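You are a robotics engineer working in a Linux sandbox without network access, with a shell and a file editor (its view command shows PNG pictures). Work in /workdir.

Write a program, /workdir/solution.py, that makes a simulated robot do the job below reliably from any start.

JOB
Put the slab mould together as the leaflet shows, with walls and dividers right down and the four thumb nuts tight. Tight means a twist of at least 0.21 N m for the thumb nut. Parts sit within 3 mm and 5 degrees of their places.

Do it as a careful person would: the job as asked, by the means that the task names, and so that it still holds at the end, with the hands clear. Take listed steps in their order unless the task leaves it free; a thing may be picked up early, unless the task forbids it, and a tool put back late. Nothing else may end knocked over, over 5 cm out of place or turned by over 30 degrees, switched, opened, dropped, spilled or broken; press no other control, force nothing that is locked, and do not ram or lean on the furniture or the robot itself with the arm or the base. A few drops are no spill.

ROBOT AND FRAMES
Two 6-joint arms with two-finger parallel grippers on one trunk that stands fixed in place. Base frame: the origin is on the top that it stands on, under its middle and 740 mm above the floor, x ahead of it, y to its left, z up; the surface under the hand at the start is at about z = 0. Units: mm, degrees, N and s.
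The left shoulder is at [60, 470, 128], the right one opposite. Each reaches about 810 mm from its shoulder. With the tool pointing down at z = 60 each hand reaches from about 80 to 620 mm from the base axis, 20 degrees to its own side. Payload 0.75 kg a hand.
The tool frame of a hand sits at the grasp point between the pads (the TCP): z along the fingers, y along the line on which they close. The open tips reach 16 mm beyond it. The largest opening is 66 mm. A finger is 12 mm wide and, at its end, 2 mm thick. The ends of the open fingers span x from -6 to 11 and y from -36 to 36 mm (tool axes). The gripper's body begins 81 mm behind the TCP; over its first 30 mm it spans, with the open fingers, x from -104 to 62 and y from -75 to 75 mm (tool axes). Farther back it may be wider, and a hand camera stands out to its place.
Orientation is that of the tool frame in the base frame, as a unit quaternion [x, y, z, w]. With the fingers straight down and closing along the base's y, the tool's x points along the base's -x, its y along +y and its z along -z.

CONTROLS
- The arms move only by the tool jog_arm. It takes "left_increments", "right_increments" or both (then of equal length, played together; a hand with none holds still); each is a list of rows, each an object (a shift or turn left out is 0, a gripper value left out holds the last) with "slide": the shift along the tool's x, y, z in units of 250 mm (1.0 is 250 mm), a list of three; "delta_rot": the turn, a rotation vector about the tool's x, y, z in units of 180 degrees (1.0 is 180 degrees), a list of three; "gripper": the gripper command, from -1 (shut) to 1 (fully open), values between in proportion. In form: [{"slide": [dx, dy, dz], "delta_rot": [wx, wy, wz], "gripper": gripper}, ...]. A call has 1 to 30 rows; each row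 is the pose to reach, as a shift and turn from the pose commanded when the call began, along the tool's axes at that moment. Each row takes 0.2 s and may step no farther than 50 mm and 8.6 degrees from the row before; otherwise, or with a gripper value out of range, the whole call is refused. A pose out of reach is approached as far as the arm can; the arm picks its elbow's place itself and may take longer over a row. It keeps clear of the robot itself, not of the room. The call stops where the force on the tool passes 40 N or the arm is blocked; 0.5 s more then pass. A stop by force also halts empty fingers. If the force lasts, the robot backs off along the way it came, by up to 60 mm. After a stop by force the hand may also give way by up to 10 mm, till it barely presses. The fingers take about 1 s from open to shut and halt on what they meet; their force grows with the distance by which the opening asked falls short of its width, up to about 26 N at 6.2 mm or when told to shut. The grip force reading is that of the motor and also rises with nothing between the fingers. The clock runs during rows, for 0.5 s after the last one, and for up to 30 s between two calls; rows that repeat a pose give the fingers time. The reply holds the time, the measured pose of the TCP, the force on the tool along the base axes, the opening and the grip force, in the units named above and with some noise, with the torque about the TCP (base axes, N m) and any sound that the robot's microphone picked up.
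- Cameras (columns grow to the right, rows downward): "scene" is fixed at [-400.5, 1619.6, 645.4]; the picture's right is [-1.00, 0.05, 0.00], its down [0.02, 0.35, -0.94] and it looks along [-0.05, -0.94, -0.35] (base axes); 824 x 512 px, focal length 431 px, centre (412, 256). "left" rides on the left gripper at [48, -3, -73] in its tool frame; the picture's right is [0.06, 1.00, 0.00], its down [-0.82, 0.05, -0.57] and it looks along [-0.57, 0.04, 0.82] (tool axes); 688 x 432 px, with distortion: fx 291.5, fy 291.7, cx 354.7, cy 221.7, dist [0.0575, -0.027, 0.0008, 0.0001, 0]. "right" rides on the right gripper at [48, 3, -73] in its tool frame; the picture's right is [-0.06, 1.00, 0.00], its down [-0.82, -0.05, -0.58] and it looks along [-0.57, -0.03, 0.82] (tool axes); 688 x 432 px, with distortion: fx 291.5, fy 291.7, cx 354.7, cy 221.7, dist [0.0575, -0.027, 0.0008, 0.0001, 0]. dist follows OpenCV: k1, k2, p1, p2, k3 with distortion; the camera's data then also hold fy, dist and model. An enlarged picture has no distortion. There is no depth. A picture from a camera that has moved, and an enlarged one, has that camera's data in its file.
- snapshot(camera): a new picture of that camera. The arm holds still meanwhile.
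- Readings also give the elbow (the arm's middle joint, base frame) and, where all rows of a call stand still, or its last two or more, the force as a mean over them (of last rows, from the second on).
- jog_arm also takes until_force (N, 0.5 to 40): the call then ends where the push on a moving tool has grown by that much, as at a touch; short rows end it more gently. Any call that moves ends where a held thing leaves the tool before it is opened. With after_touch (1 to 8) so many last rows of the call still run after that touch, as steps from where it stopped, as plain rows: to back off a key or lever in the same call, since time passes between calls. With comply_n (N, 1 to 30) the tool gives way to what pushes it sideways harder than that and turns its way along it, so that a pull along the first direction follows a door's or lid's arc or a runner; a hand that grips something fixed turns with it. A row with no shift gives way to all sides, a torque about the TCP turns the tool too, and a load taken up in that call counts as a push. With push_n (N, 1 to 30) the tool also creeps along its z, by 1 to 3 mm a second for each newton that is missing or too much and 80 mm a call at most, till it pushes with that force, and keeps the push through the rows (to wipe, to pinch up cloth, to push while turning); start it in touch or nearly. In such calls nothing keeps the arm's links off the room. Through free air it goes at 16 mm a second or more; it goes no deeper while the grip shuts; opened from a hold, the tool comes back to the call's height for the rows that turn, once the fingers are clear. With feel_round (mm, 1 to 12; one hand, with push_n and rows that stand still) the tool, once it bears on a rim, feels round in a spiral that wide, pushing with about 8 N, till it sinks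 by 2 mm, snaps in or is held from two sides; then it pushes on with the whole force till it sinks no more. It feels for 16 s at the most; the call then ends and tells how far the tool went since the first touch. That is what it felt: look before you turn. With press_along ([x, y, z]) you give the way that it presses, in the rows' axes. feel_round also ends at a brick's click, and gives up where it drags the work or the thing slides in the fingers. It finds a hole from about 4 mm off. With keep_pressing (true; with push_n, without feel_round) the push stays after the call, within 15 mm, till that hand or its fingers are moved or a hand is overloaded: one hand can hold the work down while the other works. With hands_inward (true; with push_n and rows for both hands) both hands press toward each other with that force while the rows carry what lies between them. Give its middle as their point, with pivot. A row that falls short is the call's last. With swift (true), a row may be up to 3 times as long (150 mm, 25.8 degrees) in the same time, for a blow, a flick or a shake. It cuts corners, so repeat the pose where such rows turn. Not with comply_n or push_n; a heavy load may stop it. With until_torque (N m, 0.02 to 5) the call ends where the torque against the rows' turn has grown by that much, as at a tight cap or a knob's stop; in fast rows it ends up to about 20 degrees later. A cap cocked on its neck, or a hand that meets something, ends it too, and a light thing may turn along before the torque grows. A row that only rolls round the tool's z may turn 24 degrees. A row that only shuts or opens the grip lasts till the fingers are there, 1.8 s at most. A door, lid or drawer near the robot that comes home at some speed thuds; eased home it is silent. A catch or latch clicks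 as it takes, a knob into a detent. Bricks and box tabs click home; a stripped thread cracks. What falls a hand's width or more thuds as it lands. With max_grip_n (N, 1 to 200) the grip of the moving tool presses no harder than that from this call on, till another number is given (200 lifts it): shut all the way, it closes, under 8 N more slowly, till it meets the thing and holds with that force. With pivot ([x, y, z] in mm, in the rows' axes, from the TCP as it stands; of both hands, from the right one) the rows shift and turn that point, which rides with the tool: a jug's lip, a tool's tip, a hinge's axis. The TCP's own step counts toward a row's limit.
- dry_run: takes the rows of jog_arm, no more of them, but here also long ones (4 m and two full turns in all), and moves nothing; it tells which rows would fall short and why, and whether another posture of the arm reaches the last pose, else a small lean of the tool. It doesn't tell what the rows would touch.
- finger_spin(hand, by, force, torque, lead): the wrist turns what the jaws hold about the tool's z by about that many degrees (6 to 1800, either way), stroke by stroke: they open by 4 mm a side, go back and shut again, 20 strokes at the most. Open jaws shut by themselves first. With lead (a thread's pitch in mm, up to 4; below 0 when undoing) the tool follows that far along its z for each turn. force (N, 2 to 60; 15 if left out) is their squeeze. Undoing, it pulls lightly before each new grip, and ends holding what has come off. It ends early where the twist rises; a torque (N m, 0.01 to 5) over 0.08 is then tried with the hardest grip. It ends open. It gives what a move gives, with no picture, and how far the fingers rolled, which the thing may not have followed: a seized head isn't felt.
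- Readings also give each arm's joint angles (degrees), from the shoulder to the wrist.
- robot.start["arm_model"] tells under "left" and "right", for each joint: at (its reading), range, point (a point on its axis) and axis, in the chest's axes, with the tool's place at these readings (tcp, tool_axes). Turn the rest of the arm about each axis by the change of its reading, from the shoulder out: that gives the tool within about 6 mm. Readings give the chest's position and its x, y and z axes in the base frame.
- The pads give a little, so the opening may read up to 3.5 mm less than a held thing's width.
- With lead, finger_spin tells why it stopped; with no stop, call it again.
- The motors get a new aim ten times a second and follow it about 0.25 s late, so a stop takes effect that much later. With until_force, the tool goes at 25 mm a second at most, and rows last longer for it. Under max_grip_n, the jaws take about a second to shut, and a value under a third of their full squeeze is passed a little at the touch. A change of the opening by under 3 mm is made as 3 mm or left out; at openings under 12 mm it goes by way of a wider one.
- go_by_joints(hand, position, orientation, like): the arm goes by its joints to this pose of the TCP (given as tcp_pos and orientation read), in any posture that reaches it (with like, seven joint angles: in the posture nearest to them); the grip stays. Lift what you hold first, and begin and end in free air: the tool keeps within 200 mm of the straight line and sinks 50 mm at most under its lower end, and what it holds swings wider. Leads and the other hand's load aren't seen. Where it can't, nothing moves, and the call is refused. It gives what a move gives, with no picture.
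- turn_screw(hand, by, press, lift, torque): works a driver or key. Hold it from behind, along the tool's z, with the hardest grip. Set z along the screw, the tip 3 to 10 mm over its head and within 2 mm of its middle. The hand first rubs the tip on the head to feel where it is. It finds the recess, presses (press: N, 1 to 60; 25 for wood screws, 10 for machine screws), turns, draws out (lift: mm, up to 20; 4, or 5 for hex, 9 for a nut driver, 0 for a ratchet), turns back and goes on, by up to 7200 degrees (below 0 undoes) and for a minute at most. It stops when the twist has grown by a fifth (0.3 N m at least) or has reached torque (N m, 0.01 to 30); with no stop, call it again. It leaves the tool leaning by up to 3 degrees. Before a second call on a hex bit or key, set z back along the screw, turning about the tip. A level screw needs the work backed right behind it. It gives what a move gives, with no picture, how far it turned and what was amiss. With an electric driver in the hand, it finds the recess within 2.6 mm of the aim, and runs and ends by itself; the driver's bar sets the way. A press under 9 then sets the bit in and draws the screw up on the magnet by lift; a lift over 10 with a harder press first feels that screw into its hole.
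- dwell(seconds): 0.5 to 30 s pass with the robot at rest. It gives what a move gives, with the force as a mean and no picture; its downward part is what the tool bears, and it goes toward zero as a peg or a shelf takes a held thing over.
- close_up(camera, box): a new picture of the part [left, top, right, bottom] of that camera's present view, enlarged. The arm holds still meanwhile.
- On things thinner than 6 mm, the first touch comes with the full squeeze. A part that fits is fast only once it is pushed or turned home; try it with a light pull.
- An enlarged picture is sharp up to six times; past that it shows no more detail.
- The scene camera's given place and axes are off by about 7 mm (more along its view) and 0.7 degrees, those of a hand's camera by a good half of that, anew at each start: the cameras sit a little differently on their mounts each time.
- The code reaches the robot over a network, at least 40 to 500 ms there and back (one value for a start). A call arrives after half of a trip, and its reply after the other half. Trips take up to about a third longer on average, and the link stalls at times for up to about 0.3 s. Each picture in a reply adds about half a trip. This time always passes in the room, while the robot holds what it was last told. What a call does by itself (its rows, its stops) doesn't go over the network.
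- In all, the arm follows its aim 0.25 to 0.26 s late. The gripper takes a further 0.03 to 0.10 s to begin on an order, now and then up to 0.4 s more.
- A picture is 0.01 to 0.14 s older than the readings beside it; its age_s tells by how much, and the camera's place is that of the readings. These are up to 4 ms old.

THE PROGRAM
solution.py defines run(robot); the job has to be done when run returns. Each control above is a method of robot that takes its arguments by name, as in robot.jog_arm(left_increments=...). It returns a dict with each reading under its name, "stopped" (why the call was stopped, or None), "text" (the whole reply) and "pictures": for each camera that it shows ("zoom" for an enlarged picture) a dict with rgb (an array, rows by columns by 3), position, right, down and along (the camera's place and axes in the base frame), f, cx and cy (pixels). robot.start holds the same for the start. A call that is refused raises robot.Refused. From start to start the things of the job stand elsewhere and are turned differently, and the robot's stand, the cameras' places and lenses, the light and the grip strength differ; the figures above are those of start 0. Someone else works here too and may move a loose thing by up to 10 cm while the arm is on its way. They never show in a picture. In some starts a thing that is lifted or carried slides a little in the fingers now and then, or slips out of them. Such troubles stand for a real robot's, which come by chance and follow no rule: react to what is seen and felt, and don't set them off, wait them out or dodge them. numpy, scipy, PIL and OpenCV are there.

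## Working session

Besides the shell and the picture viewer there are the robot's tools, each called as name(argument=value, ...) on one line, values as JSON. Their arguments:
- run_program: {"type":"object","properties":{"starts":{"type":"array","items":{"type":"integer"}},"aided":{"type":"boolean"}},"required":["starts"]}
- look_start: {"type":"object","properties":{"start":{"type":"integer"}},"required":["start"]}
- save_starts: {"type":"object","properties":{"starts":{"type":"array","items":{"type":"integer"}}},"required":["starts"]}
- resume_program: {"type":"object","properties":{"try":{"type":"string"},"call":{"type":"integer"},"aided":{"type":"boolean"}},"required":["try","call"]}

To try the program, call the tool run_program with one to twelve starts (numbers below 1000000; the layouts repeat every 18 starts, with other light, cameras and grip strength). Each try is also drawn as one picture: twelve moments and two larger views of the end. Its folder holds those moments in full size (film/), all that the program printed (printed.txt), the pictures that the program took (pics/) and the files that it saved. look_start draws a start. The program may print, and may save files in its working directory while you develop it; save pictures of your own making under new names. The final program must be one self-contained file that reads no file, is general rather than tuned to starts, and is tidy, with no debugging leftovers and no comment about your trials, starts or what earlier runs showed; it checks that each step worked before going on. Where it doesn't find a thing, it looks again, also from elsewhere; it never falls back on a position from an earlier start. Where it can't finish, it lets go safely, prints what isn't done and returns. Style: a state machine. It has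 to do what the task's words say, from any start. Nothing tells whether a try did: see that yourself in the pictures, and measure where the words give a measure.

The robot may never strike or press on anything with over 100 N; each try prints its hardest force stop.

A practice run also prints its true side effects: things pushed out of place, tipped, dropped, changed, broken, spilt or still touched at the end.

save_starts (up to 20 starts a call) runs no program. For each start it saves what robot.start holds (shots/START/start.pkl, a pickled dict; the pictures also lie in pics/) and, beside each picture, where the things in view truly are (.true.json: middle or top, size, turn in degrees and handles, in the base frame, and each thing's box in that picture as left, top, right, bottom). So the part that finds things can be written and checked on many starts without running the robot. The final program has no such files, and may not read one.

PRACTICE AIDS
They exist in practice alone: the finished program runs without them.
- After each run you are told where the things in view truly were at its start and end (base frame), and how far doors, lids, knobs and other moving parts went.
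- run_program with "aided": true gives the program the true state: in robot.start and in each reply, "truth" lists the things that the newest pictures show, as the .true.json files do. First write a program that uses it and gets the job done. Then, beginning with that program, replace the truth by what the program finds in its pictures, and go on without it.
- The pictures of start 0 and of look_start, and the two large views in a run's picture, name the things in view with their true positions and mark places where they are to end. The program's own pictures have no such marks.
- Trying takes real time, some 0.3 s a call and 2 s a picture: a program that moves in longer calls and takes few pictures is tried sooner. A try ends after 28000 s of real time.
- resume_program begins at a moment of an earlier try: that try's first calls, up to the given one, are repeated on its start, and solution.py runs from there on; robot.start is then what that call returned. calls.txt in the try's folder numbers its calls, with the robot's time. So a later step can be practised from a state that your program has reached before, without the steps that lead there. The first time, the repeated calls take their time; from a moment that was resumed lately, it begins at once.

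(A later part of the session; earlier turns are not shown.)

View /workdir/runs/002_start0/film.png

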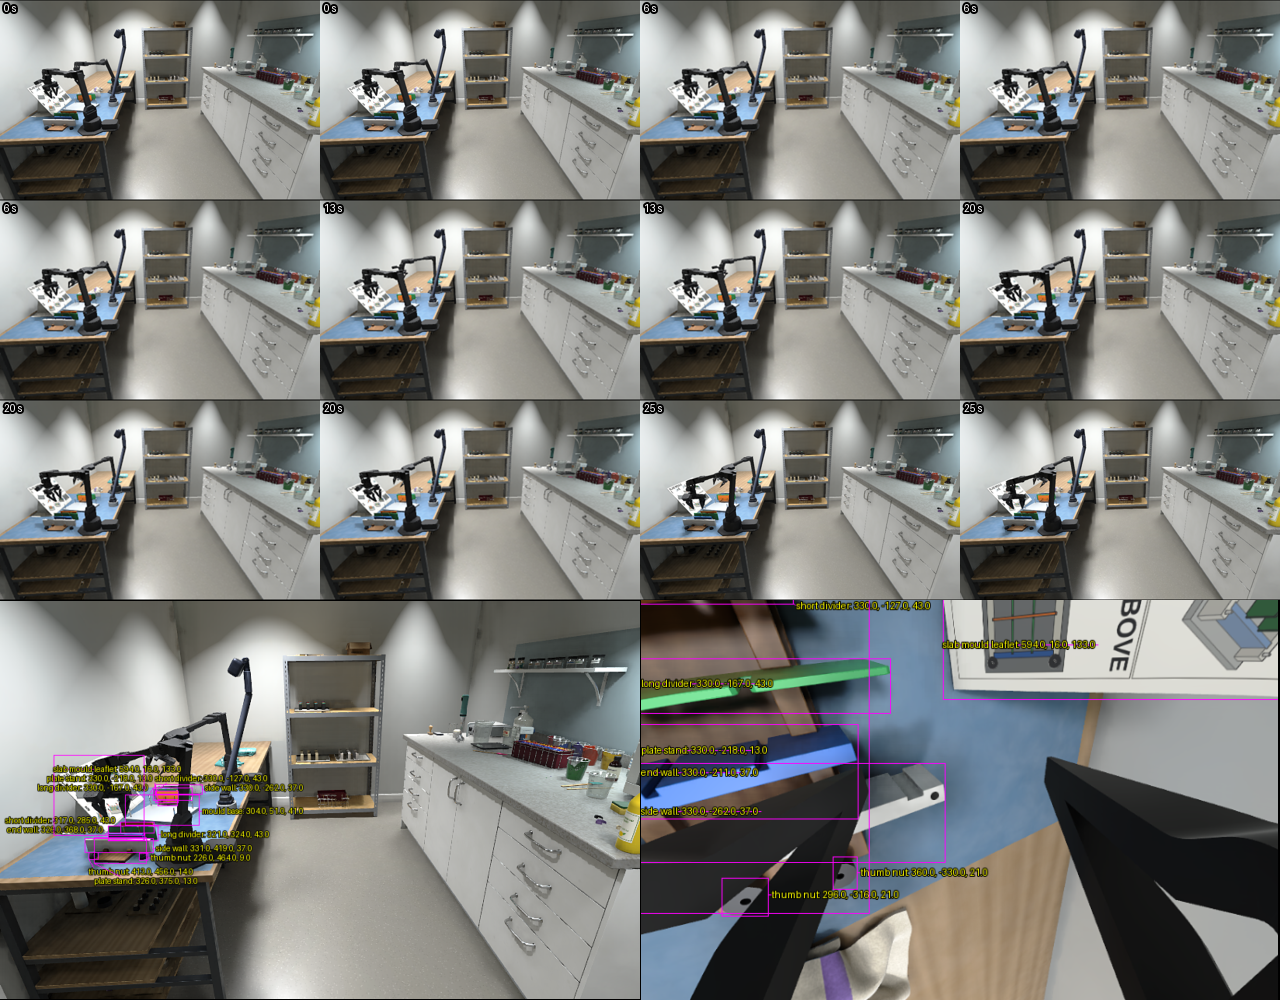

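```bash
cd /workdir; mkdir -p v; cat > mont.py <<'E'
import sys,cv2,numpy as np
# usage: mont.py out cols width [-r] files...
out,cols,w=sys.argv[1],int(sys.argv[2]),int(sys.argv[3]);fs=sys.argv[4:]
rot='-r' in fs; fs=[f for f in fs if f!='-r']
ims=[]
for f in fs:
    im=cv2.imread(f)
    if rot: im=im[::-1,::-1].copy()
    im=cv2.resize(im,(w,int(im.shape[0]*w/im.shape[1])),interpolation=cv2.INTER_AREA)
    p=f.split('/');cv2.putText(im,(p[-3][-8:]+'/' if len(p)>2 else '')+p[-1][:-4],(3,13),0,0.45,(0,255,255),1)
    ims.append(im)
h=max(i.shape[0] for i in ims)
rows=(len(ims)+cols-1)//cols
M=np.zeros((rows*h,cols*w,3),np.uint8)
for k,i in enumerate(ims): M[k//cols*h:k//cols*h+i.shape[0],k%cols*w:k%cols*w+w]=i
cv2.imwrite(out,M)
E
P=runs/002_start0/pics; python3 mont.py v/a.png 2 688 -r $P/002_right.png $P/005_right.png $P/003_zoom.png $P/012_right.png; cat $P/003_zoom.json; python3 -c "
import cv2
for n in ('003','006','023'): print(cv2.imread('$P/'+n+'_zoom.png').shape)"
```

```text
{"position": [315.3, -23.4, 314.1], "right": [0.058, 0.9981, 0.0222], "down": [0.5939, -0.0523, 0.8029], "along": [0.8024, -0.0333, -0.5957], "f": 401.7, "cx": 350.1, "cy": 298.7, "age_s": 0.048}(433, 688, 3)
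(433, 688, 3)
(512, 824, 3)
```

View /workdir/v/a.png

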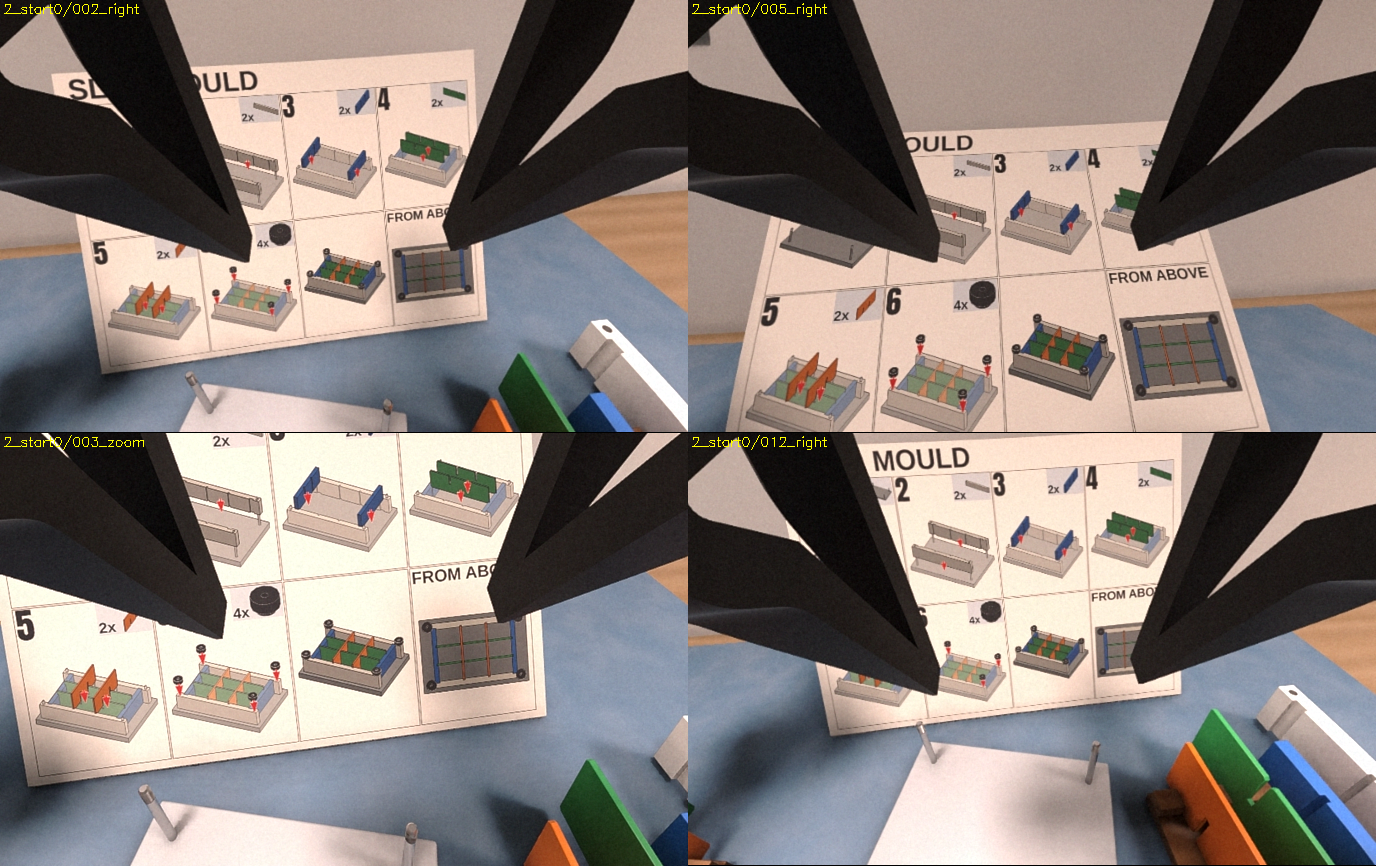

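```bash
cd /workdir; P=runs/002_start0/pics; python3 mont.py v/a.png 2 688 -r $P/006_zoom.png $P/008_zoom.png $P/020_left.png $P/022_left.png $P/015_right.png $P/017_right.png
```

```text
(no output)
```

View /workdir/v/a.png

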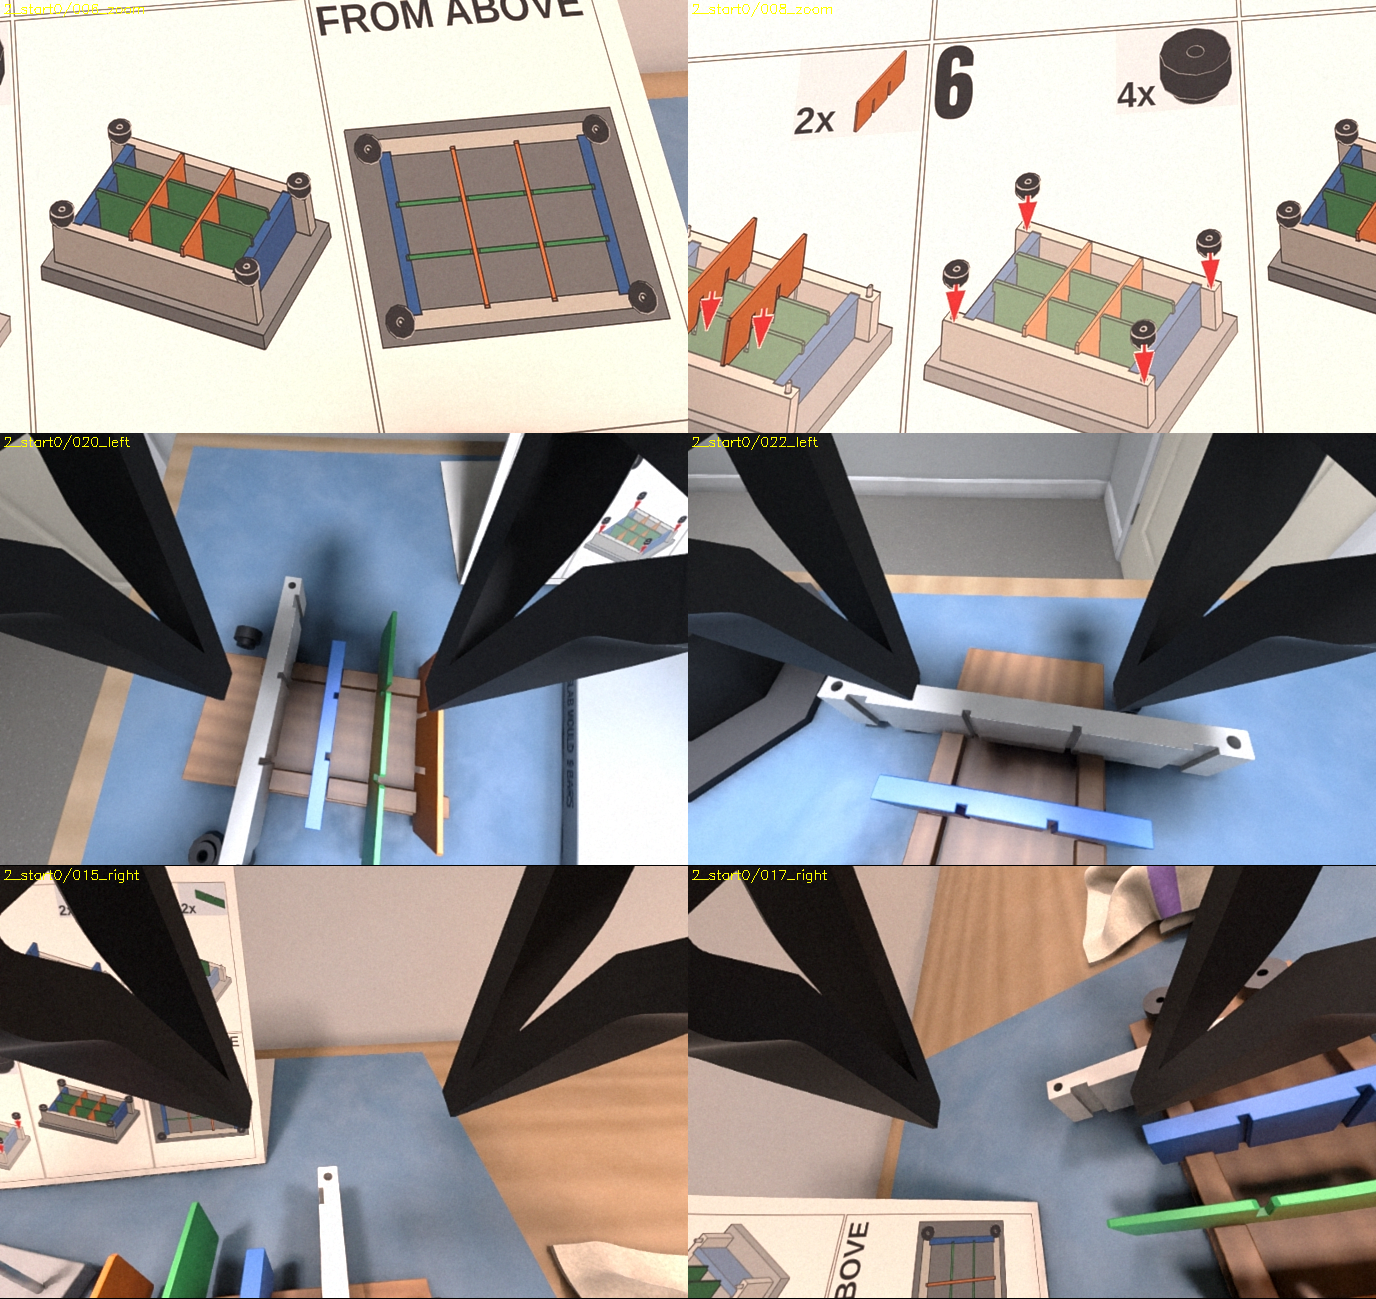

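```bash
cd /workdir; python3 mont.py v/a.png 4 400 -r $(for s in 1 2 3 4 5 6 7 8 9 10; do echo shots/$s/pics/000_left.png shots/$s/pics/000_right.png; done); python3 mont.py v/b.png 3 520 $(for s in 3 5 6 7 11 13; do echo shots/$s/pics/000_scene.png; done)
```

```text
(no output)
```

View /workdir/v/a.png

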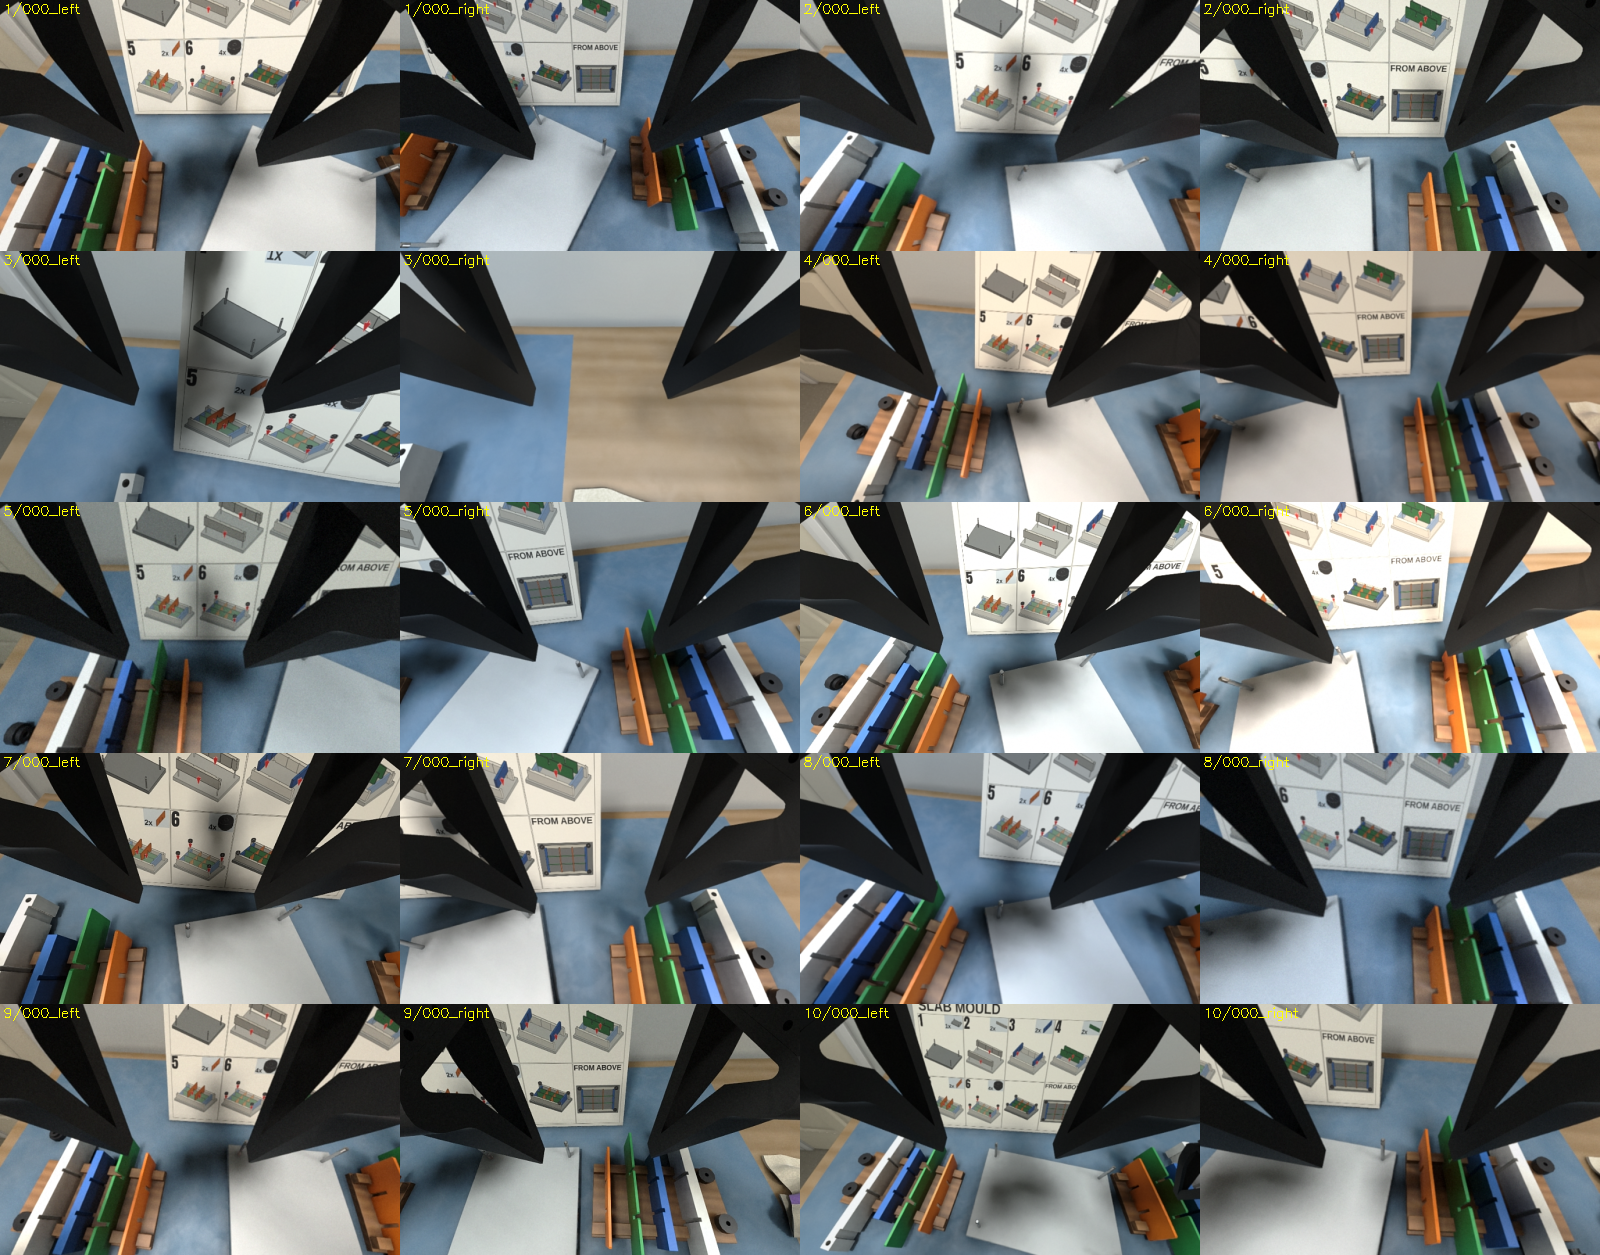

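View /workdir/v/b.png

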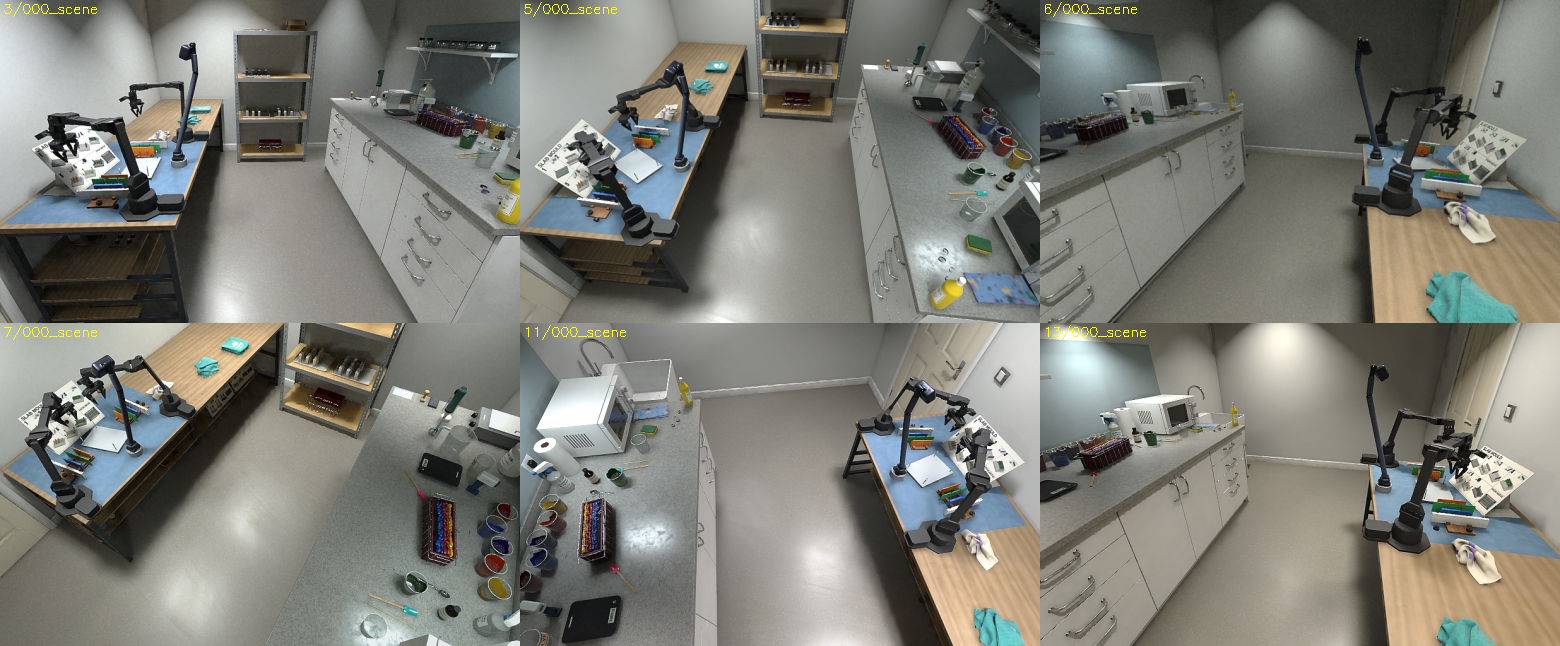

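```bash
cd /workdir; mkdir -p dev; cat > dev/plib.py <<'E'
import numpy as np, pickle, time
from scipy.spatial.transform import Rotation as Rot
np.set_printoptions(suppress=True,linewidth=200,precision=2)
DOWN=np.array([[-1.,0,0],[0,1,0],[0,0,-1]])
def rot(v): return Rot.from_rotvec(np.asarray(v,float),degrees=True).as_matrix()
def rvec(R): return Rot.from_matrix(R[:3,:3]).as_rotvec(degrees=True)
def pose(p=(0,0,0),R=None):
    T=np.eye(4);T[:3,3]=p
    if R is not None:T[:3,:3]=R
    return T
inv=np.linalg.inv
def ori(yaw=0,pitch=0,roll=0): return rot([0,0,yaw])@rot([0,-pitch,0])@rot([roll,0,0])@DOWN
class Arm:
    def __init__(s,robot,h,log):
        s.r=robot;s.h=h;s.log=log
        m=robot.start['arm_model'][h];k=[0,1,3,4,5,6]
        c=np.array([0,0,128.])
        s.q0=np.array(m['at'])[k];s.lim=np.array(m['range'])[k];s.pt=np.array(m['point'])[k]+c;s.ax=np.array(m['axis'])[k]
        s.ax/=np.linalg.norm(s.ax,axis=1)[:,None]
        s.T0=pose(np.array(m['tcp'])+c,Rot.from_matrix(np.array(m['tool_axes']).T).as_matrix())
        s.take(robot.start);s.cmd=s.read.copy()
        p=robot.start['pictures'][h]
        s.eye=inv(s.read)@pose(p['position'],np.array([p['right'],p['down'],p['along']]).T)
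    def take(s,r):
        s.read=pose(r[s.h+'_tcp_pos'],Rot.from_quat(r[s.h+'_orientation']).as_matrix());s.q=np.array(r[s.h+'_joint angles'])[[0,1,3,4,5,6]]
        s.F=np.array(r[s.h+'_contact_force']);s.M=np.array(r[s.h+'_wrist_torque']);s.w=r[s.h+'_gripper_width']
    def fk(s,q):
        T=np.eye(4);J=np.zeros((6,6));P=[]
        for i in range(6):
            a=T[:3,:3]@s.ax[i];P.append(T[:3,:3]@s.pt[i]+T[:3,3]);J[3:,i]=a
            R=rot(s.ax[i]*(q[i]-s.q0[i]));T=T@pose(s.pt[i]-R@s.pt[i],R)
        T=T@s.T0
        for i in range(6):J[:3,i]=np.cross(J[3:,i],T[:3,3]-P[i])*np.pi/180
        return T,J
    def ik(s,T,q=None):
        q=(s.q if q is None else q).copy()
        for _ in range(100):
            A,J=s.fk(q);e=np.r_[T[:3,3]-A[:3,3],rvec(T[:3,:3]@A[:3,:3].T)]
            if np.abs(e).max()<1e-4:return q
            d=np.linalg.solve(J.T@J+1e-4*np.eye(6),J.T@e);d*=min(1,15/np.abs(d).max());q=q+d
            q[5]=(q[5]+180)%360-180
            q[:5]=np.clip(q[:5],s.lim[:5,0]+[0,0,14,0,0],s.lim[:5,1])
        return None
    def play(s,Ts,grip=None,**k):
        for i in range(0,len(Ts),30):
            rows=[]
            for T in Ts[i:i+30]:
                D=inv(s.cmd)@T;row=dict(slide=(D[:3,3]/250).tolist(),delta_rot=(rvec(D)/180).tolist())
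                if grip is not None:row['gripper']=grip
                rows.append(row)
            r=s.r.jog_arm(**{s.h+'_increments':rows},**k);s.cmd=T.copy();s.take(r)
            if r['stopped'] or 'reach' in r['text']:print('!!',r['stopped'],[l for l in r['text'].split('\n') if 'reach' in l])
            s.log.append(dict(kind='move',h=s.h,cmd=s.cmd.copy(),read=s.read.copy(),q=s.q,F=s.F,M=s.M,w=s.w,t=r['clock']))
        return r
    def go(s,T,grip=None):
        qa=s.ik(s.cmd);qb=s.ik(T,qa)
        if qb is None or abs(qb[5])>174:print('unreachable',T[:3,3]);return None
        n=1
        while True:
            Ts=[s.cmd]+[s.fk(qa+(qb-qa)*i/n)[0] for i in range(1,n+1)]
            D=[inv(a)@b for a,b in zip(Ts,Ts[1:])]
            if max(np.linalg.norm(d[:3,3]) for d in D)<35 and max(np.linalg.norm(rvec(d)) for d in D)<8:break
            n+=1
        return s.play(Ts[1:],grip)
    def line(s,T,step=15,grip=None,**k):
        D=inv(s.cmd)@T;n=int(max(np.linalg.norm(D[:3,3])/step,np.linalg.norm(rvec(D))/8))+1
        return s.play([s.cmd@pose(D[:3,3]*i/n,rot(rvec(D)*i/n)) for i in range(1,n+1)],grip,**k)
    def look(s,target,yaw,pitch,dist,row=110):
        R=ori(yaw,pitch);d=R@s.eye[:3,:3]@np.array([0,(row-221)/291,1]);d/=np.linalg.norm(d)
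        return s.go(pose(np.array(target)-d*dist-R@s.eye[:3,3],R))
    def snap(s,box=None,tag=''):
        r=s.r.snapshot(camera=s.h) if box is None else s.r.close_up(camera=s.h,box=[int(b) for b in box])
        p=list(r['pictures'].values())[0]
        s.log.append(dict(kind='pic',h=s.h,pic=p,read=s.read.copy(),q=s.q,w=s.w,box=box,tag=tag,truth=r.get('truth'),F=s.F,M=s.M))
        return p
    def zoom(s,u,v,z,tag=''):
        w,h=688/z,432/z;l=np.clip(u-w/2,0,688-w);t=np.clip(v-h/2,0,432-h)
        return s.snap([l,t,l+w,t+h],tag)
E
cat > solution.py <<'E'
import sys; sys.path.insert(0,'/workdir/dev')
from plib import *
def run(robot):
    log=[];t0=time.time()
    L=Arm(robot,'left',log);R=Arm(robot,'right',log)
    rng=np.random.default_rng(0)
    # servo behaviour
    R.go(pose([300,-60,150],ori(20,0)))
    q0=R.ik(R.cmd)
    for j in range(6):
        for d in list(np.arange(1,6)*0.25)+list(1.25-np.arange(1,11)*0.25)+[0]:
            q=q0.copy();q[j]+=d
            R.play([R.fk(q)[0]]);log[-1]['j']=j
    for k in range(4):
        r=robot.dwell(seconds=1);R.take(r);print(R.read[:3,3],R.q,R.F,R.M)
    T0=R.cmd.copy()
    for k in range(40):
        R.line(pose(T0[:3,3]+rng.normal(size=3)*(2 if k<20 else 8),rot(rng.normal(size=3)*(0.5 if k<20 else 2))@T0[:3,:3]));log[-1]['j']=9
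    print('real',time.time()-t0,log[-1]['t']);t0=time.time()
    R.go(pose([300,-250,220],ori(0,0)))
    # geometry
    L.look([326,375,50],0,-20,260);L.snap()
    L.look([326,350,50],84,30,260);L.snap();L.zoom(344,110,2);L.zoom(344,110,4)
    L.look([317,285,45],84,45,170,row=60);L.snap();L.zoom(344,60,2)
    L.look([326,350,62],84,-10,170);L.snap();L.zoom(344,110,2);L.zoom(290,110,4)
    L.look([440,408,62],0,-12,130);L.snap();L.zoom(344,110,3)
    L.go(pose([330,380,170],ori(0,0)))
    L.look([226,464,10],0,-12,180);L.snap();L.zoom(344,110,4)
    L.look([413,456,14],0,-12,180);L.snap();L.zoom(344,110,4)
    L.go(pose([330,300,200],ori(-60,0)))
    L.look([304,51,30],-80,20,300);L.snap();L.zoom(344,110,2)
    L.look([438,93,60],-50,40,140);L.snap();L.zoom(344,80,3)
    L.go(pose([330,300,200],ori(-60,0)))
    print('real',time.time()-t0,[l for l in log if 't' in l][-1]['t'])
    pickle.dump(log,open('log.pkl','wb'))
E
```

```text
(no output)
```

run_program(starts=[0], aided=true)

```text
start 0: the program ran to its end; ended at 202 s after 173 calls; force stops 0; side effects: none; picture: runs/003_start0/film.png
truly, at the start (base frame, mm): mould base middle [304.0, 51.0, 41.0], turned 166.0 degrees; side wall middle [331.0, 419.0, 37.0], turned 174.0 degrees; end wall middle [326.0, 368.0, 37.0], turned 174.0 degrees; long divider middle [321.0, 324.0, 43.0], turned 174.0 degrees; short divider middle [317.0, 285.0, 43.0], turned 174.0 degrees; side wall middle [330.0, -262.0, 37.0], turned 0.0 degrees; end wall middle [330.0, -211.0, 37.0], turned 0.0 degrees; long divider middle [330.0, -167.0, 43.0], turned 0.0 degrees; short divider middle [330.0, -127.0, 43.0], turned 0.0 degrees; thumb nut middle [226.0, 464.0, 9.0], turned 49.0 degrees;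 thumb nut middle [296.0, -316.0, 21.0], turned 90.0 degrees; thumb nut middle [413.0, 456.0, 14.0], turned 82.0 degrees; thumb nut middle [360.0, -330.0, 21.0], turned -160.0 degrees; plate stand middle [330.0, -218.0, 13.0], turned -90.0 degrees; plate stand middle [326.0, 375.0, 13.0], turned -96.0 degrees; slab mould leaflet middle [594.0, 16.0, 133.0], turned -88.0 degrees
truly, at the end (base frame, mm): mould base middle [304.0, 51.0, 41.0], turned 166.0 degrees; side wall middle [331.0, 419.0, 37.0], turned 174.0 degrees; end wall middle [326.0, 368.0, 37.0], turned 174.0 degrees; long divider middle [321.0, 324.0, 43.0], turned 174.0 degrees; short divider middle [317.0, 285.0, 43.0], turned 174.0 degrees; side wall middle [330.0, -262.0, 37.0], turned 0.0 degrees; end wall middle [330.0, -211.0, 37.0], turned 0.0 degrees; long divider middle [330.0, -167.0, 43.0], turned 0.0 degrees; short divider middle [330.0, -127.0, 43.0], turned 0.0 degrees; thumb nut middle [226.0, 464.0, 9.0], turned 49.0 degrees; thumb nut middle [296.0, -316.0, 21.0], turned 90.0 degrees; thumb nut middle [413.0, 456.0, 14.0], turned 82.0 degrees; thumb nut middle [360.0, -330.0, 21.0], turned -160.0 degrees; plate stand middle [326.0, 375.0, 13.0], turned -96.0 degrees; plate stand middle [330.0, -218.0, 13.0], turned -90.0 degrees; face cloth middle [311.0, -507.0, 20.0], its own corners [[331.0, -434.0, 5.0], [255.0, -496.0, 3.0], [289.0, -651.0, 3.0], [408.0, -446.0, 5.0]], 35% lying open
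[300.3 -59.8 150.1] [59.6 24.  71.3  0.  84.6 39.5] [ 1.1 -0.3  0.9] [0.01 0.01 0.  ]
[300.3 -59.9 150. ] [59.6 24.  71.3  0.  84.6 39.5] [0.5 0.6 1.2] [0.   0.01 0.04]
[300.3 -59.9 149.9] [59.6 24.  71.3  0.  84.6 39.5] [-0.4  1.6  0.4] [ 0.01  0.   -0.01]
[300.3 -60.  149.9] [59.6 24.  71.4  0.  84.6 39.5] [-0.3  1.7  1.1] [ 0.   -0.01  0.01]
real 165.65099620819092 160.9
real 59.069552183151245 201.4
```

```bash
cd /workdir; cat > dev/an1.py <<'E'
import sys; sys.path.insert(0,'/workdir/dev')
from plib import *
class Rb: start=pickle.load(open('shots/0/start.pkl','rb'))
log=pickle.load(open('runs/003_start0/log.pkl','rb'))
R=Arm(Rb,'right',[])
q0=R.ik(log[0]['cmd'])
for l in log:
    if l['kind']=='move' and l['h']=='right':
        qc=R.ik(l['cmd'],l['q']);T,J=R.fk(l['q'])
        tau=J[:3].T@l['F']*180/np.pi/1000+J[3:].T@l['M']
        j=l.get('j',9)
        if j in(0,1,4,9) : print(j,qc-q0 if j==9 else round((qc-q0)[j],2),'lag',qc-l['q'],'tau',tau,'dp',l['read'][:3,3]-l['cmd'][:3,3])
E
python3 dev/an1.py | tr -s ' ' | awk 'NR<60 || NR>78'
```

```text
9 [ 0. -0. 0. 0. -0. 0.] lag [ 0.05 0.41 0.77 0.03 -0.44 -0.09] tau [-0.34 -2.13 -1.51 -0.23 0.01 0.01] dp [1.2 0.5 7.6]
0 0.25 lag [ 0.2 0.41 0.57 0.03 -0.24 -0.09] tau [ 0.1 -1.95 -1.4 -0. 0.09 0.02] dp [ 2.39 -0.24 6.4 ]
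0 0.5 lag [ 0.05 0.41 0.27 0.13 -0.24 -0.09] tau [ 0.28 -1.47 -1.74 0.25 -0.48 0. ] dp [ 1.09 -0.18 4.7 ]
0 0.75 lag [ 0.1 0.41 0.17 0.13 -0.14 -0.29] tau [-0.46 -1.76 -1.94 -0.12 -0.5 -0.03] dp [ 1.19 -0.81 4.2 ]
0 1.0 lag [ 0.15 0.41 -0.23 0.13 0.26 -0.19] tau [-0.17 -1.24 -1.88 -0.04 -0.7 0.04] dp [ 1.59 -1.23 2.1 ]
0 1.25 lag [ 0.1 0.41 -0.33 0.13 0.26 -0.19] tau [-0.31 -0.7 -0.83 -0.14 -0.15 0.01] dp [ 1. -0.84 1.7 ]
0 1.0 lag [-0.15 0.41 -0.33 0.13 0.36 -0.19] tau [-0.18 -1.03 -1.52 -0.06 -0.54 0.03] dp [-0.91 0.17 1.4 ]
0 0.75 lag [-0.3 0.41 -0.33 0.13 0.36 -0.19] tau [ 0.06 -0.34 -0.67 0.02 -0.34 -0.04] dp [-1.91 0.49 1.1 ]
0 0.5 lag [-0.25 0.41 -0.33 0.13 0.36 -0.19] tau [ 0.09 -0.11 0.28 0.05 0.24 0.04] dp [-1.71 0.52 1.3 ]
0 0.25 lag [-0.3 0.41 -0.33 0.13 0.36 0.01] tau [ 0.19 -0.08 0.65 0.08 0.51 0.03] dp [-1.41 0.56 1.4 ]
0 -0.0 lag [-0.25 0.41 -0.33 0.13 0.36 -0.09] tau [ 0.35 -0.69 -0.12 0.2 0.39 0.02] dp [-1.5 0.4 1.2]
0 -0.25 lag [-0.2 0.41 -0.33 0.13 0.36 -0.09] tau [ 0.34 -0.27 0.63 0.1 0.63 -0.02] dp [-0.99 0.25 1.1 ]
0 -0.5 lag [-0.15 0.31 -0.33 0.13 0.36 0.01] tau [0.02 0.09 0.92 0.02 0.67 0. ] dp [-0.87 0.11 1.1 ]
0 -0.75 lag [-0.3 0.31 -0.33 0.13 0.36 -0.09] tau [ 0.27 -0.06 1.11 0.09 1.04 -0.01] dp [-1.95 0.68 1.1 ]
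0 -1.0 lag [-0.25 0.31 -0.33 0.13 0.36 -0.09] tau [ 0.42 -0.52 -0.19 0.15 0.25 -0.01] dp [-1.52 0.75 0.9 ]
0 -1.25 lag [-0.2 0.31 -0.33 0.13 0.36 -0.09] tau [ 0.25 -0.34 -1.15 0.09 -0.71 0.02] dp [-1.19 0.43 0.7 ]
0 0.0 lag [ 0.15 0.31 -0.43 0.13 0.36 -0.09] tau [ 0.31 -1.02 -1.84 0.11 -0.76 -0. ] dp [ 0.8 -0.9 0.9]
1 0.25 lag [ 0.05 0.56 -0.53 0.23 0.56 -0.19] tau [-0.41 0.51 1.31 -0.1 0.68 0.01] dp [ 0.65 -0.88 2.47]
1 0.5 lag [-0.05 0.81 -0.53 0.23 0.36 -0.29] tau [ 0.18 -1.55 -0.75 0.18 0.4 0.02] dp [ 0.31 -1.25 4.05]
1 0.75 lag [-0.05 0.76 -0.43 0.13 0.26 0.11] tau [-0.06 -0.48 0.9 -0.11 1.18 0. ] dp [-0.32 -1.41 4.02]
1 1.0 lag [-0.05 0.71 -0.43 0.23 0.26 0.01] tau [0.09 0.39 2.7 0.18 2.06 0.01] dp [ 0.04 -1.37 3.09]
1 1.25 lag [-0.05 0.36 -0.13 0.13 -0.04 0.01] tau [0.41 0.35 1.59 0.11 1.1 0.03] dp [-0.19 -1.02 2.47]
1 1.0 lag [-0.05 0.11 -0.13 0.13 -0.04 0.01] tau [-0.24 0.76 1.64 -0.12 0.88 0. ] dp [-0.16 -0.97 0.29]
1 0.75 lag [-0.05 -0.14 -0.13 0.03 -0.04 0.01] tau [ 0.15 -0.23 -0.95 -0.05 -0.46 -0.03] dp [-0.42 -0.61 -1.78]
1 0.5 lag [-0.05 -0.39 -0.13 0.03 -0.04 0.01] tau [ 0.22 0.57 -0.21 0.17 -0.49 -0.02] dp [-0.09 -0.75 -3.75]
1 0.25 lag [-0.05 -0.64 -0.13 0.03 -0.24 0.01] tau [-0. 0.75 -0.88 0.02 -1.01 0.01] dp [-0.25 -1.08 -5.53]
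1 -0.0 lag [-0.05 -0.79 -0.13 0.03 -0.14 0.01] tau [-0.24 2.2 1.16 -0.12 -0.38 -0.02] dp [-0.1 -0.8 -7.4]
1 -0.25 lag [-0.05 -0.94 -0.03 0.13 -0.14 0.01] tau [-0.14 0.27 -3.43 0.03 -2.8 -0.06] dp [ 0.05 -0.21 -8.47]
1 -0.5 lag [-0.05 -0.99 -0.23 0.13 0.06 0.01] tau [-0.07 0.79 -2.66 -0.09 -2.54 -0.01] dp [ 0.11 -0.42 -8.84]
1 -0.75 lag [-0.05 -1.14 -0.03 0.13 -0.24 0.01] tau [ 0.57 2.8 1.3 0.17 -0.6 -0.02] dp [-0.03 -0.52 -9.92]
1 -1.0 lag [-0.05 -1.09 -0.03 0.23 -0.14 0.01] tau [-0.23 1.01 -1.56 -0. -1.74 -0.01] dp [ 0.53 -0.21 -8.99]
1 -1.25 lag [-0.05 -1.24 0.07 0.13 -0.14 0.01] tau [-0.03 1.83 -0.62 -0.09 -1.36 0.03] dp [ 0.1 0.01 -9.86]
1 -0.0 lag [-0.05 0.11 0.07 0.13 -0.24 0.01] tau [0.37 1.09 3.42 0.16 2.08 0.01] dp [-0.2 -0.5 1. ]
4 0.25 lag [ 0.05 0.01 -0.23 0.03 0.31 0.11] tau [ 0.03 0.39 0.52 -0.06 0.03 0.03] dp [ 0.14 -0.15 -1.1 ]
4 0.5 lag [ 0.05 0.01 -0.33 0.03 0.56 0.11] tau [ 0.19 -0.43 -1.58 0.12 -1.22 -0.03] dp [ 0.48 0.5 -1.21]
4 0.75 lag [ 0.05 0.11 -0.33 0.13 0.21 0.11] tau [-0.27 0.3 0.36 -0.01 -0.06 -0. ] dp [ 0.12 -0.54 -1.02]
4 1.0 lag [ 0.05 0.11 -0.23 0.13 0.26 0.11] tau [0.05 0.79 1.42 0.03 0.55 0.02] dp [ 0.26 -0.29 -0.93]
4 1.25 lag [ 0.05 0.11 -0.23 0.13 0.51 0.11] tau [-0.02 -0.29 -1.72 -0.01 -1.3 0.01] dp [ 1. 0.26 -0.95]
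4 1.0 lag [ 0.05 0.11 -0.33 0.13 0.26 0.11] tau [-0.07 0.74 0.49 -0.06 -0.12 0.02] dp [ 0.56 -0.49 -0.93]
4 0.75 lag [ 0.05 0.11 -0.23 0.13 0.01 0.11] tau [0.49 0.62 1.59 0.21 0.9 0. ] dp [ 0.12 -1.24 -0.82]
4 0.5 lag [ 0.05 0.11 -0.23 0.03 -0.24 0.11] tau [-0.06 1.14 2.72 -0.14 1.71 -0.01] dp [-0.52 -1.6 -0.61]
4 0.25 lag [ 0.05 0.11 -0.23 0.13 -0.09 0.11] tau [ 0.26 -0.26 0.04 0.19 0.36 -0. ] dp [-0.16 -1.45 -0.4 ]
4 -0.0 lag [ 0.05 0.11 -0.23 0.23 -0.34 0.11] tau [ 0.09 1.33 3.07 0.12 2.05 -0.02] dp [-0.3 -2. -0.4]
4 -0.25 lag [ 0.05 0.01 -0.03 0.23 -0.59 0.11] tau [ 0.01 1.01 3.08 0.09 2.15 -0.01] dp [-0.24 -2.25 0.2 ]
4 -0.5 lag [ 0.05 0.01 -0.03 0.23 0.16 0.11] tau [ 0.07 -1.01 -2.25 0.01 -1.18 0.01] dp [ 1.02 -0. 0.49]
4 -0.75 lag [ 0.05 0.01 -0.03 0.23 -0.29 0.11] tau [-0.24 1.35 3.14 -0.12 1.69 0. ] dp [ 0.28 -1.16 0.58]
4 -1.0 lag [ 0.05 0.01 0.17 0.03 -0.44 0.11] tau [ 0.16 0.97 3.48 -0.01 2.45 -0.02] dp [-0.26 -1.01 1.07]
4 -1.25 lag [ 0.05 0.01 0.17 0.13 -0.19 0.11] tau [-0.12 -1.04 -1.74 0.04 -0.71 0. ] dp [ 0.7 -0.26 1.15]
4 -0.0 lag [0.05 0.01 0.17 0.13 0.06 0.11] tau [0.34 0.3 1.17 0.15 0.63 0.01] dp [1. 0.8 0.9]
9 [ 0.04 -0.18 0.05 -0.21 -0.04 -0.12] lag [ 0.1 -0.17 0.02 0.12 0.02 -0.01] tau [-0.26 -0.22 -0.73 -0.05 -0.51 0. ] dp [ 0.95 -0.24 -1.48]
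9 [ 0.09 0.96 -1.26 -0.59 0.69 0.12] lag [ 0.14 0.37 -0.19 -0.16 0.05 0.13] tau [-0.21 1.2 3.9 0.06 2.45 -0.01] dp [-0.31 -0.99 1.91]
9 [ 0.64 -0.39 1.1 -0.42 -0.53 0.84] lag [-0.01 -0.98 0.57 0.11 -0.46 0.04] tau [ 0.18 -0.13 -3.78 0.18 -2.83 -0.01] dp [ 0.55 0.94 -5.21]
9 [ 0.02 -0.09 0.19 0.06 -0.86 -0.17] lag [-0.23 -0.68 -0.44 0.29 -0.1 -0.46] tau [-0.14 1.92 1.09 -0.13 0.08 0.04] dp [-1.42 -1.09 -7.74]
9 [ 0. 0.47 -0.47 -0.43 0.28 -0.07] lag [-0.14 -0.12 -0.4 -0. 0.24 -0.36] tau [ 0.01 2.01 2.97 0.13 1.21 -0.01] dp [-1.41 0.11 -3.01]
9 [ 0.09 -0.42 0.73 0.23 -0.49 -0.11] lag [-0.06 -1.01 0.3 0.36 -0.13 -0.41] tau [ 0.09 -0.45 -4.31 -0.09 -3.12 -0.04] dp [ 0.82 0.52 -6.88]
9 [ 0.19 -0.94 1.19 -0.16 -1.22 -0.55] lag [ 0.04 -1.13 0.56 0.07 -0.25 -0.44] tau [-0.28 -0.15 -4.41 -0. -3.35 0.06] dp [ 1.11 1.46 -6.57]
9 [-0.41 0.97 -1.64 0.54 1.19 -1.43] lag [-0.26 0.67 -0.67 0.37 0.55 -0.32] tau [-0.02 1.29 4.04 -0.09 2.5 -0. ] dp [-1.59 -0.46 2.77]
9 [-0.08 1.27 -2.17 -0.31 1.42 -0.39] lag [ 0.17 0.68 -0.5 -0.08 0.38 0.22] tau [ 0.19 0.99 3.83 0.19 2.5 -0.03] dp [ 0.2 -1.13 2.59]
9 [ 0.46 -0.59 0.78 -0.34 -0.78 0.83] lag [ 0.11 -1.09 0.25 -0.01 -0.32 0.13] tau [-0.08 -0.23 -4.55 0.03 -3.42 -0.01] dp [ 1.18 0.31 -7.66]
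9 [ 0.4 -2.08 5.67 -2.4 -7.28 1.32] lag [ 0.15 -0.87 0.04 -0.07 -0.12 0.23] tau [ 0.01 0.12 -3.78 0.01 -2.9 0.01] dp [ 0.69 -0.78 -7.51]
9 [ 0.06 -1.89 2.04 -0.96 -0.25 -0.88] lag [-0.08 -0.58 -0.99 0.17 0.71 -0.07] tau [ 0.22 2.76 1.06 0.03 -0.76 0.02] dp [ -1.36 -1.26 -10.2 ]
9 [ 2.67 0.93 -1.94 -3.92 0.13 5.61] lag [ 0.22 0.64 -0.57 -0.29 0.29 0.32] tau [-0.02 0.78 3.61 0.17 2.45 -0.02] dp [ 0.11 -1.81 1.99]
9 [-0.69 -2.11 3.86 -0.55 -5.88 0.56] lag [-0.14 -1.1 0.33 0.58 -0.22 -0.63] tau [ 0.1 0.11 -4.25 -0.14 -3.31 -0.04] dp [ 1.11 0.4 -7.43]
9 [ 2.1 0.2 0.77 -3.43 -1.44 1.03] lag [ 0.05 0.61 -0.56 -0.3 0.42 -0.06] tau [-0. 0.76 3.4 0.22 2.23 0.03] dp [-0.92 -1.09 1.81]
9 [ 0.01 1.27 -2.23 -2.17 2.67 -2.61] lag [ 0.06 0.57 -0.46 0.06 0.23 -0.21] tau [0.01 0.91 3.67 0.01 2.41 0. ] dp [-0.45 -1.59 2.09]
9 [ 0.88 2.84 -3.35 0.24 -0.68 -0.27] lag [ 0.03 0.84 -0.88 0.27 -0.02 0.23] tau [ 0.02 1.41 3.94 -0.11 2.78 -0.05] dp [-0.99 -4.28 2.7 ]
9 [-1.5 -4.48 8.55 3.01 -9.45 1.89] lag [ 0.05 -0.87 0.12 0.34 0.01 0.3 ] tau [-0.04 -0.29 -4.25 -0.01 -2.99 -0.05] dp [ 1.26 -0.11 -6.76]
9 [-0.43 -0.46 1.57 3.14 -2.41 -0.52] lag [ 0.12 0.85 -0.96 0.17 0.45 -0.31] tau [ 0.21 1.37 3.9 -0.07 2.31 -0.01] dp [-0.21 -2.92 2.2 ]
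9 [-0.3 1.06 -0.53 0.46 3.25 -3.51] lag [ 0.16 0.67 -0.56 -0.01 0.31 -0.3 ] tau [-0.12 0.99 3.66 0.01 2.34 0.07] dp [ 0.48 -1.96 2.6 ]
9 [ 3.26 -3.12 7.87 -6.55 -5.68 6.74] lag [ 0.11 -0.71 -0.16 -0.22 0.08 0.45] tau [-0.09 0.14 -4.09 -0.15 -3.06 0.01] dp [ 0.05 -0.25 -6.65]
9 [-17.15 -30.37 27.49 0. 2.88 2.85] lag [-0.1 -0.16 -0.44 -0.17 0.84 -0.14] tau [ 0.48 0.22 -2.87 0.22 -2.35 0.02] dp [ 0.3 1.7 -2.9]
```

```bash
cd /workdir
P=runs/003_start0/pics; ls $P/*.png | tr '\n' ' '; F=($(ls $P/*.png | tail -n +4)); python3 mont.py v/a.png 2 688 -r ${F[2]} ${F[3]} ${F[5]} ${F[8]} ${F[10]} ${F[12]};  python3 mont.py v/b.png 2 688 -r ${F[14]} ${F[15]} ${F[17]} ${F[18]}
```

```text
runs/003_start0/pics/000_left.png runs/003_start0/pics/000_right.png runs/003_start0/pics/000_scene.png runs/003_start0/pics/171_left.png runs/003_start0/pics/173_left.png runs/003_start0/pics/175_zoom.png runs/003_start0/pics/176_zoom.png runs/003_start0/pics/178_left.png runs/003_start0/pics/179_zoom.png runs/003_start0/pics/181_left.png runs/003_start0/pics/182_zoom.png runs/003_start0/pics/183_zoom.png runs/003_start0/pics/186_left.png runs/003_start0/pics/187_zoom.png runs/003_start0/pics/190_left.png runs/003_start0/pics/191_zoom.png runs/003_start0/pics/193_left.png runs/003_start0/pics/194_zoom.png runs/003_start0/pics/198_left.png runs/003_start0/pics/199_zoom.png runs/003_start0/pics/201_left.png runs/003_start0/pics/202_zoom.png 
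```

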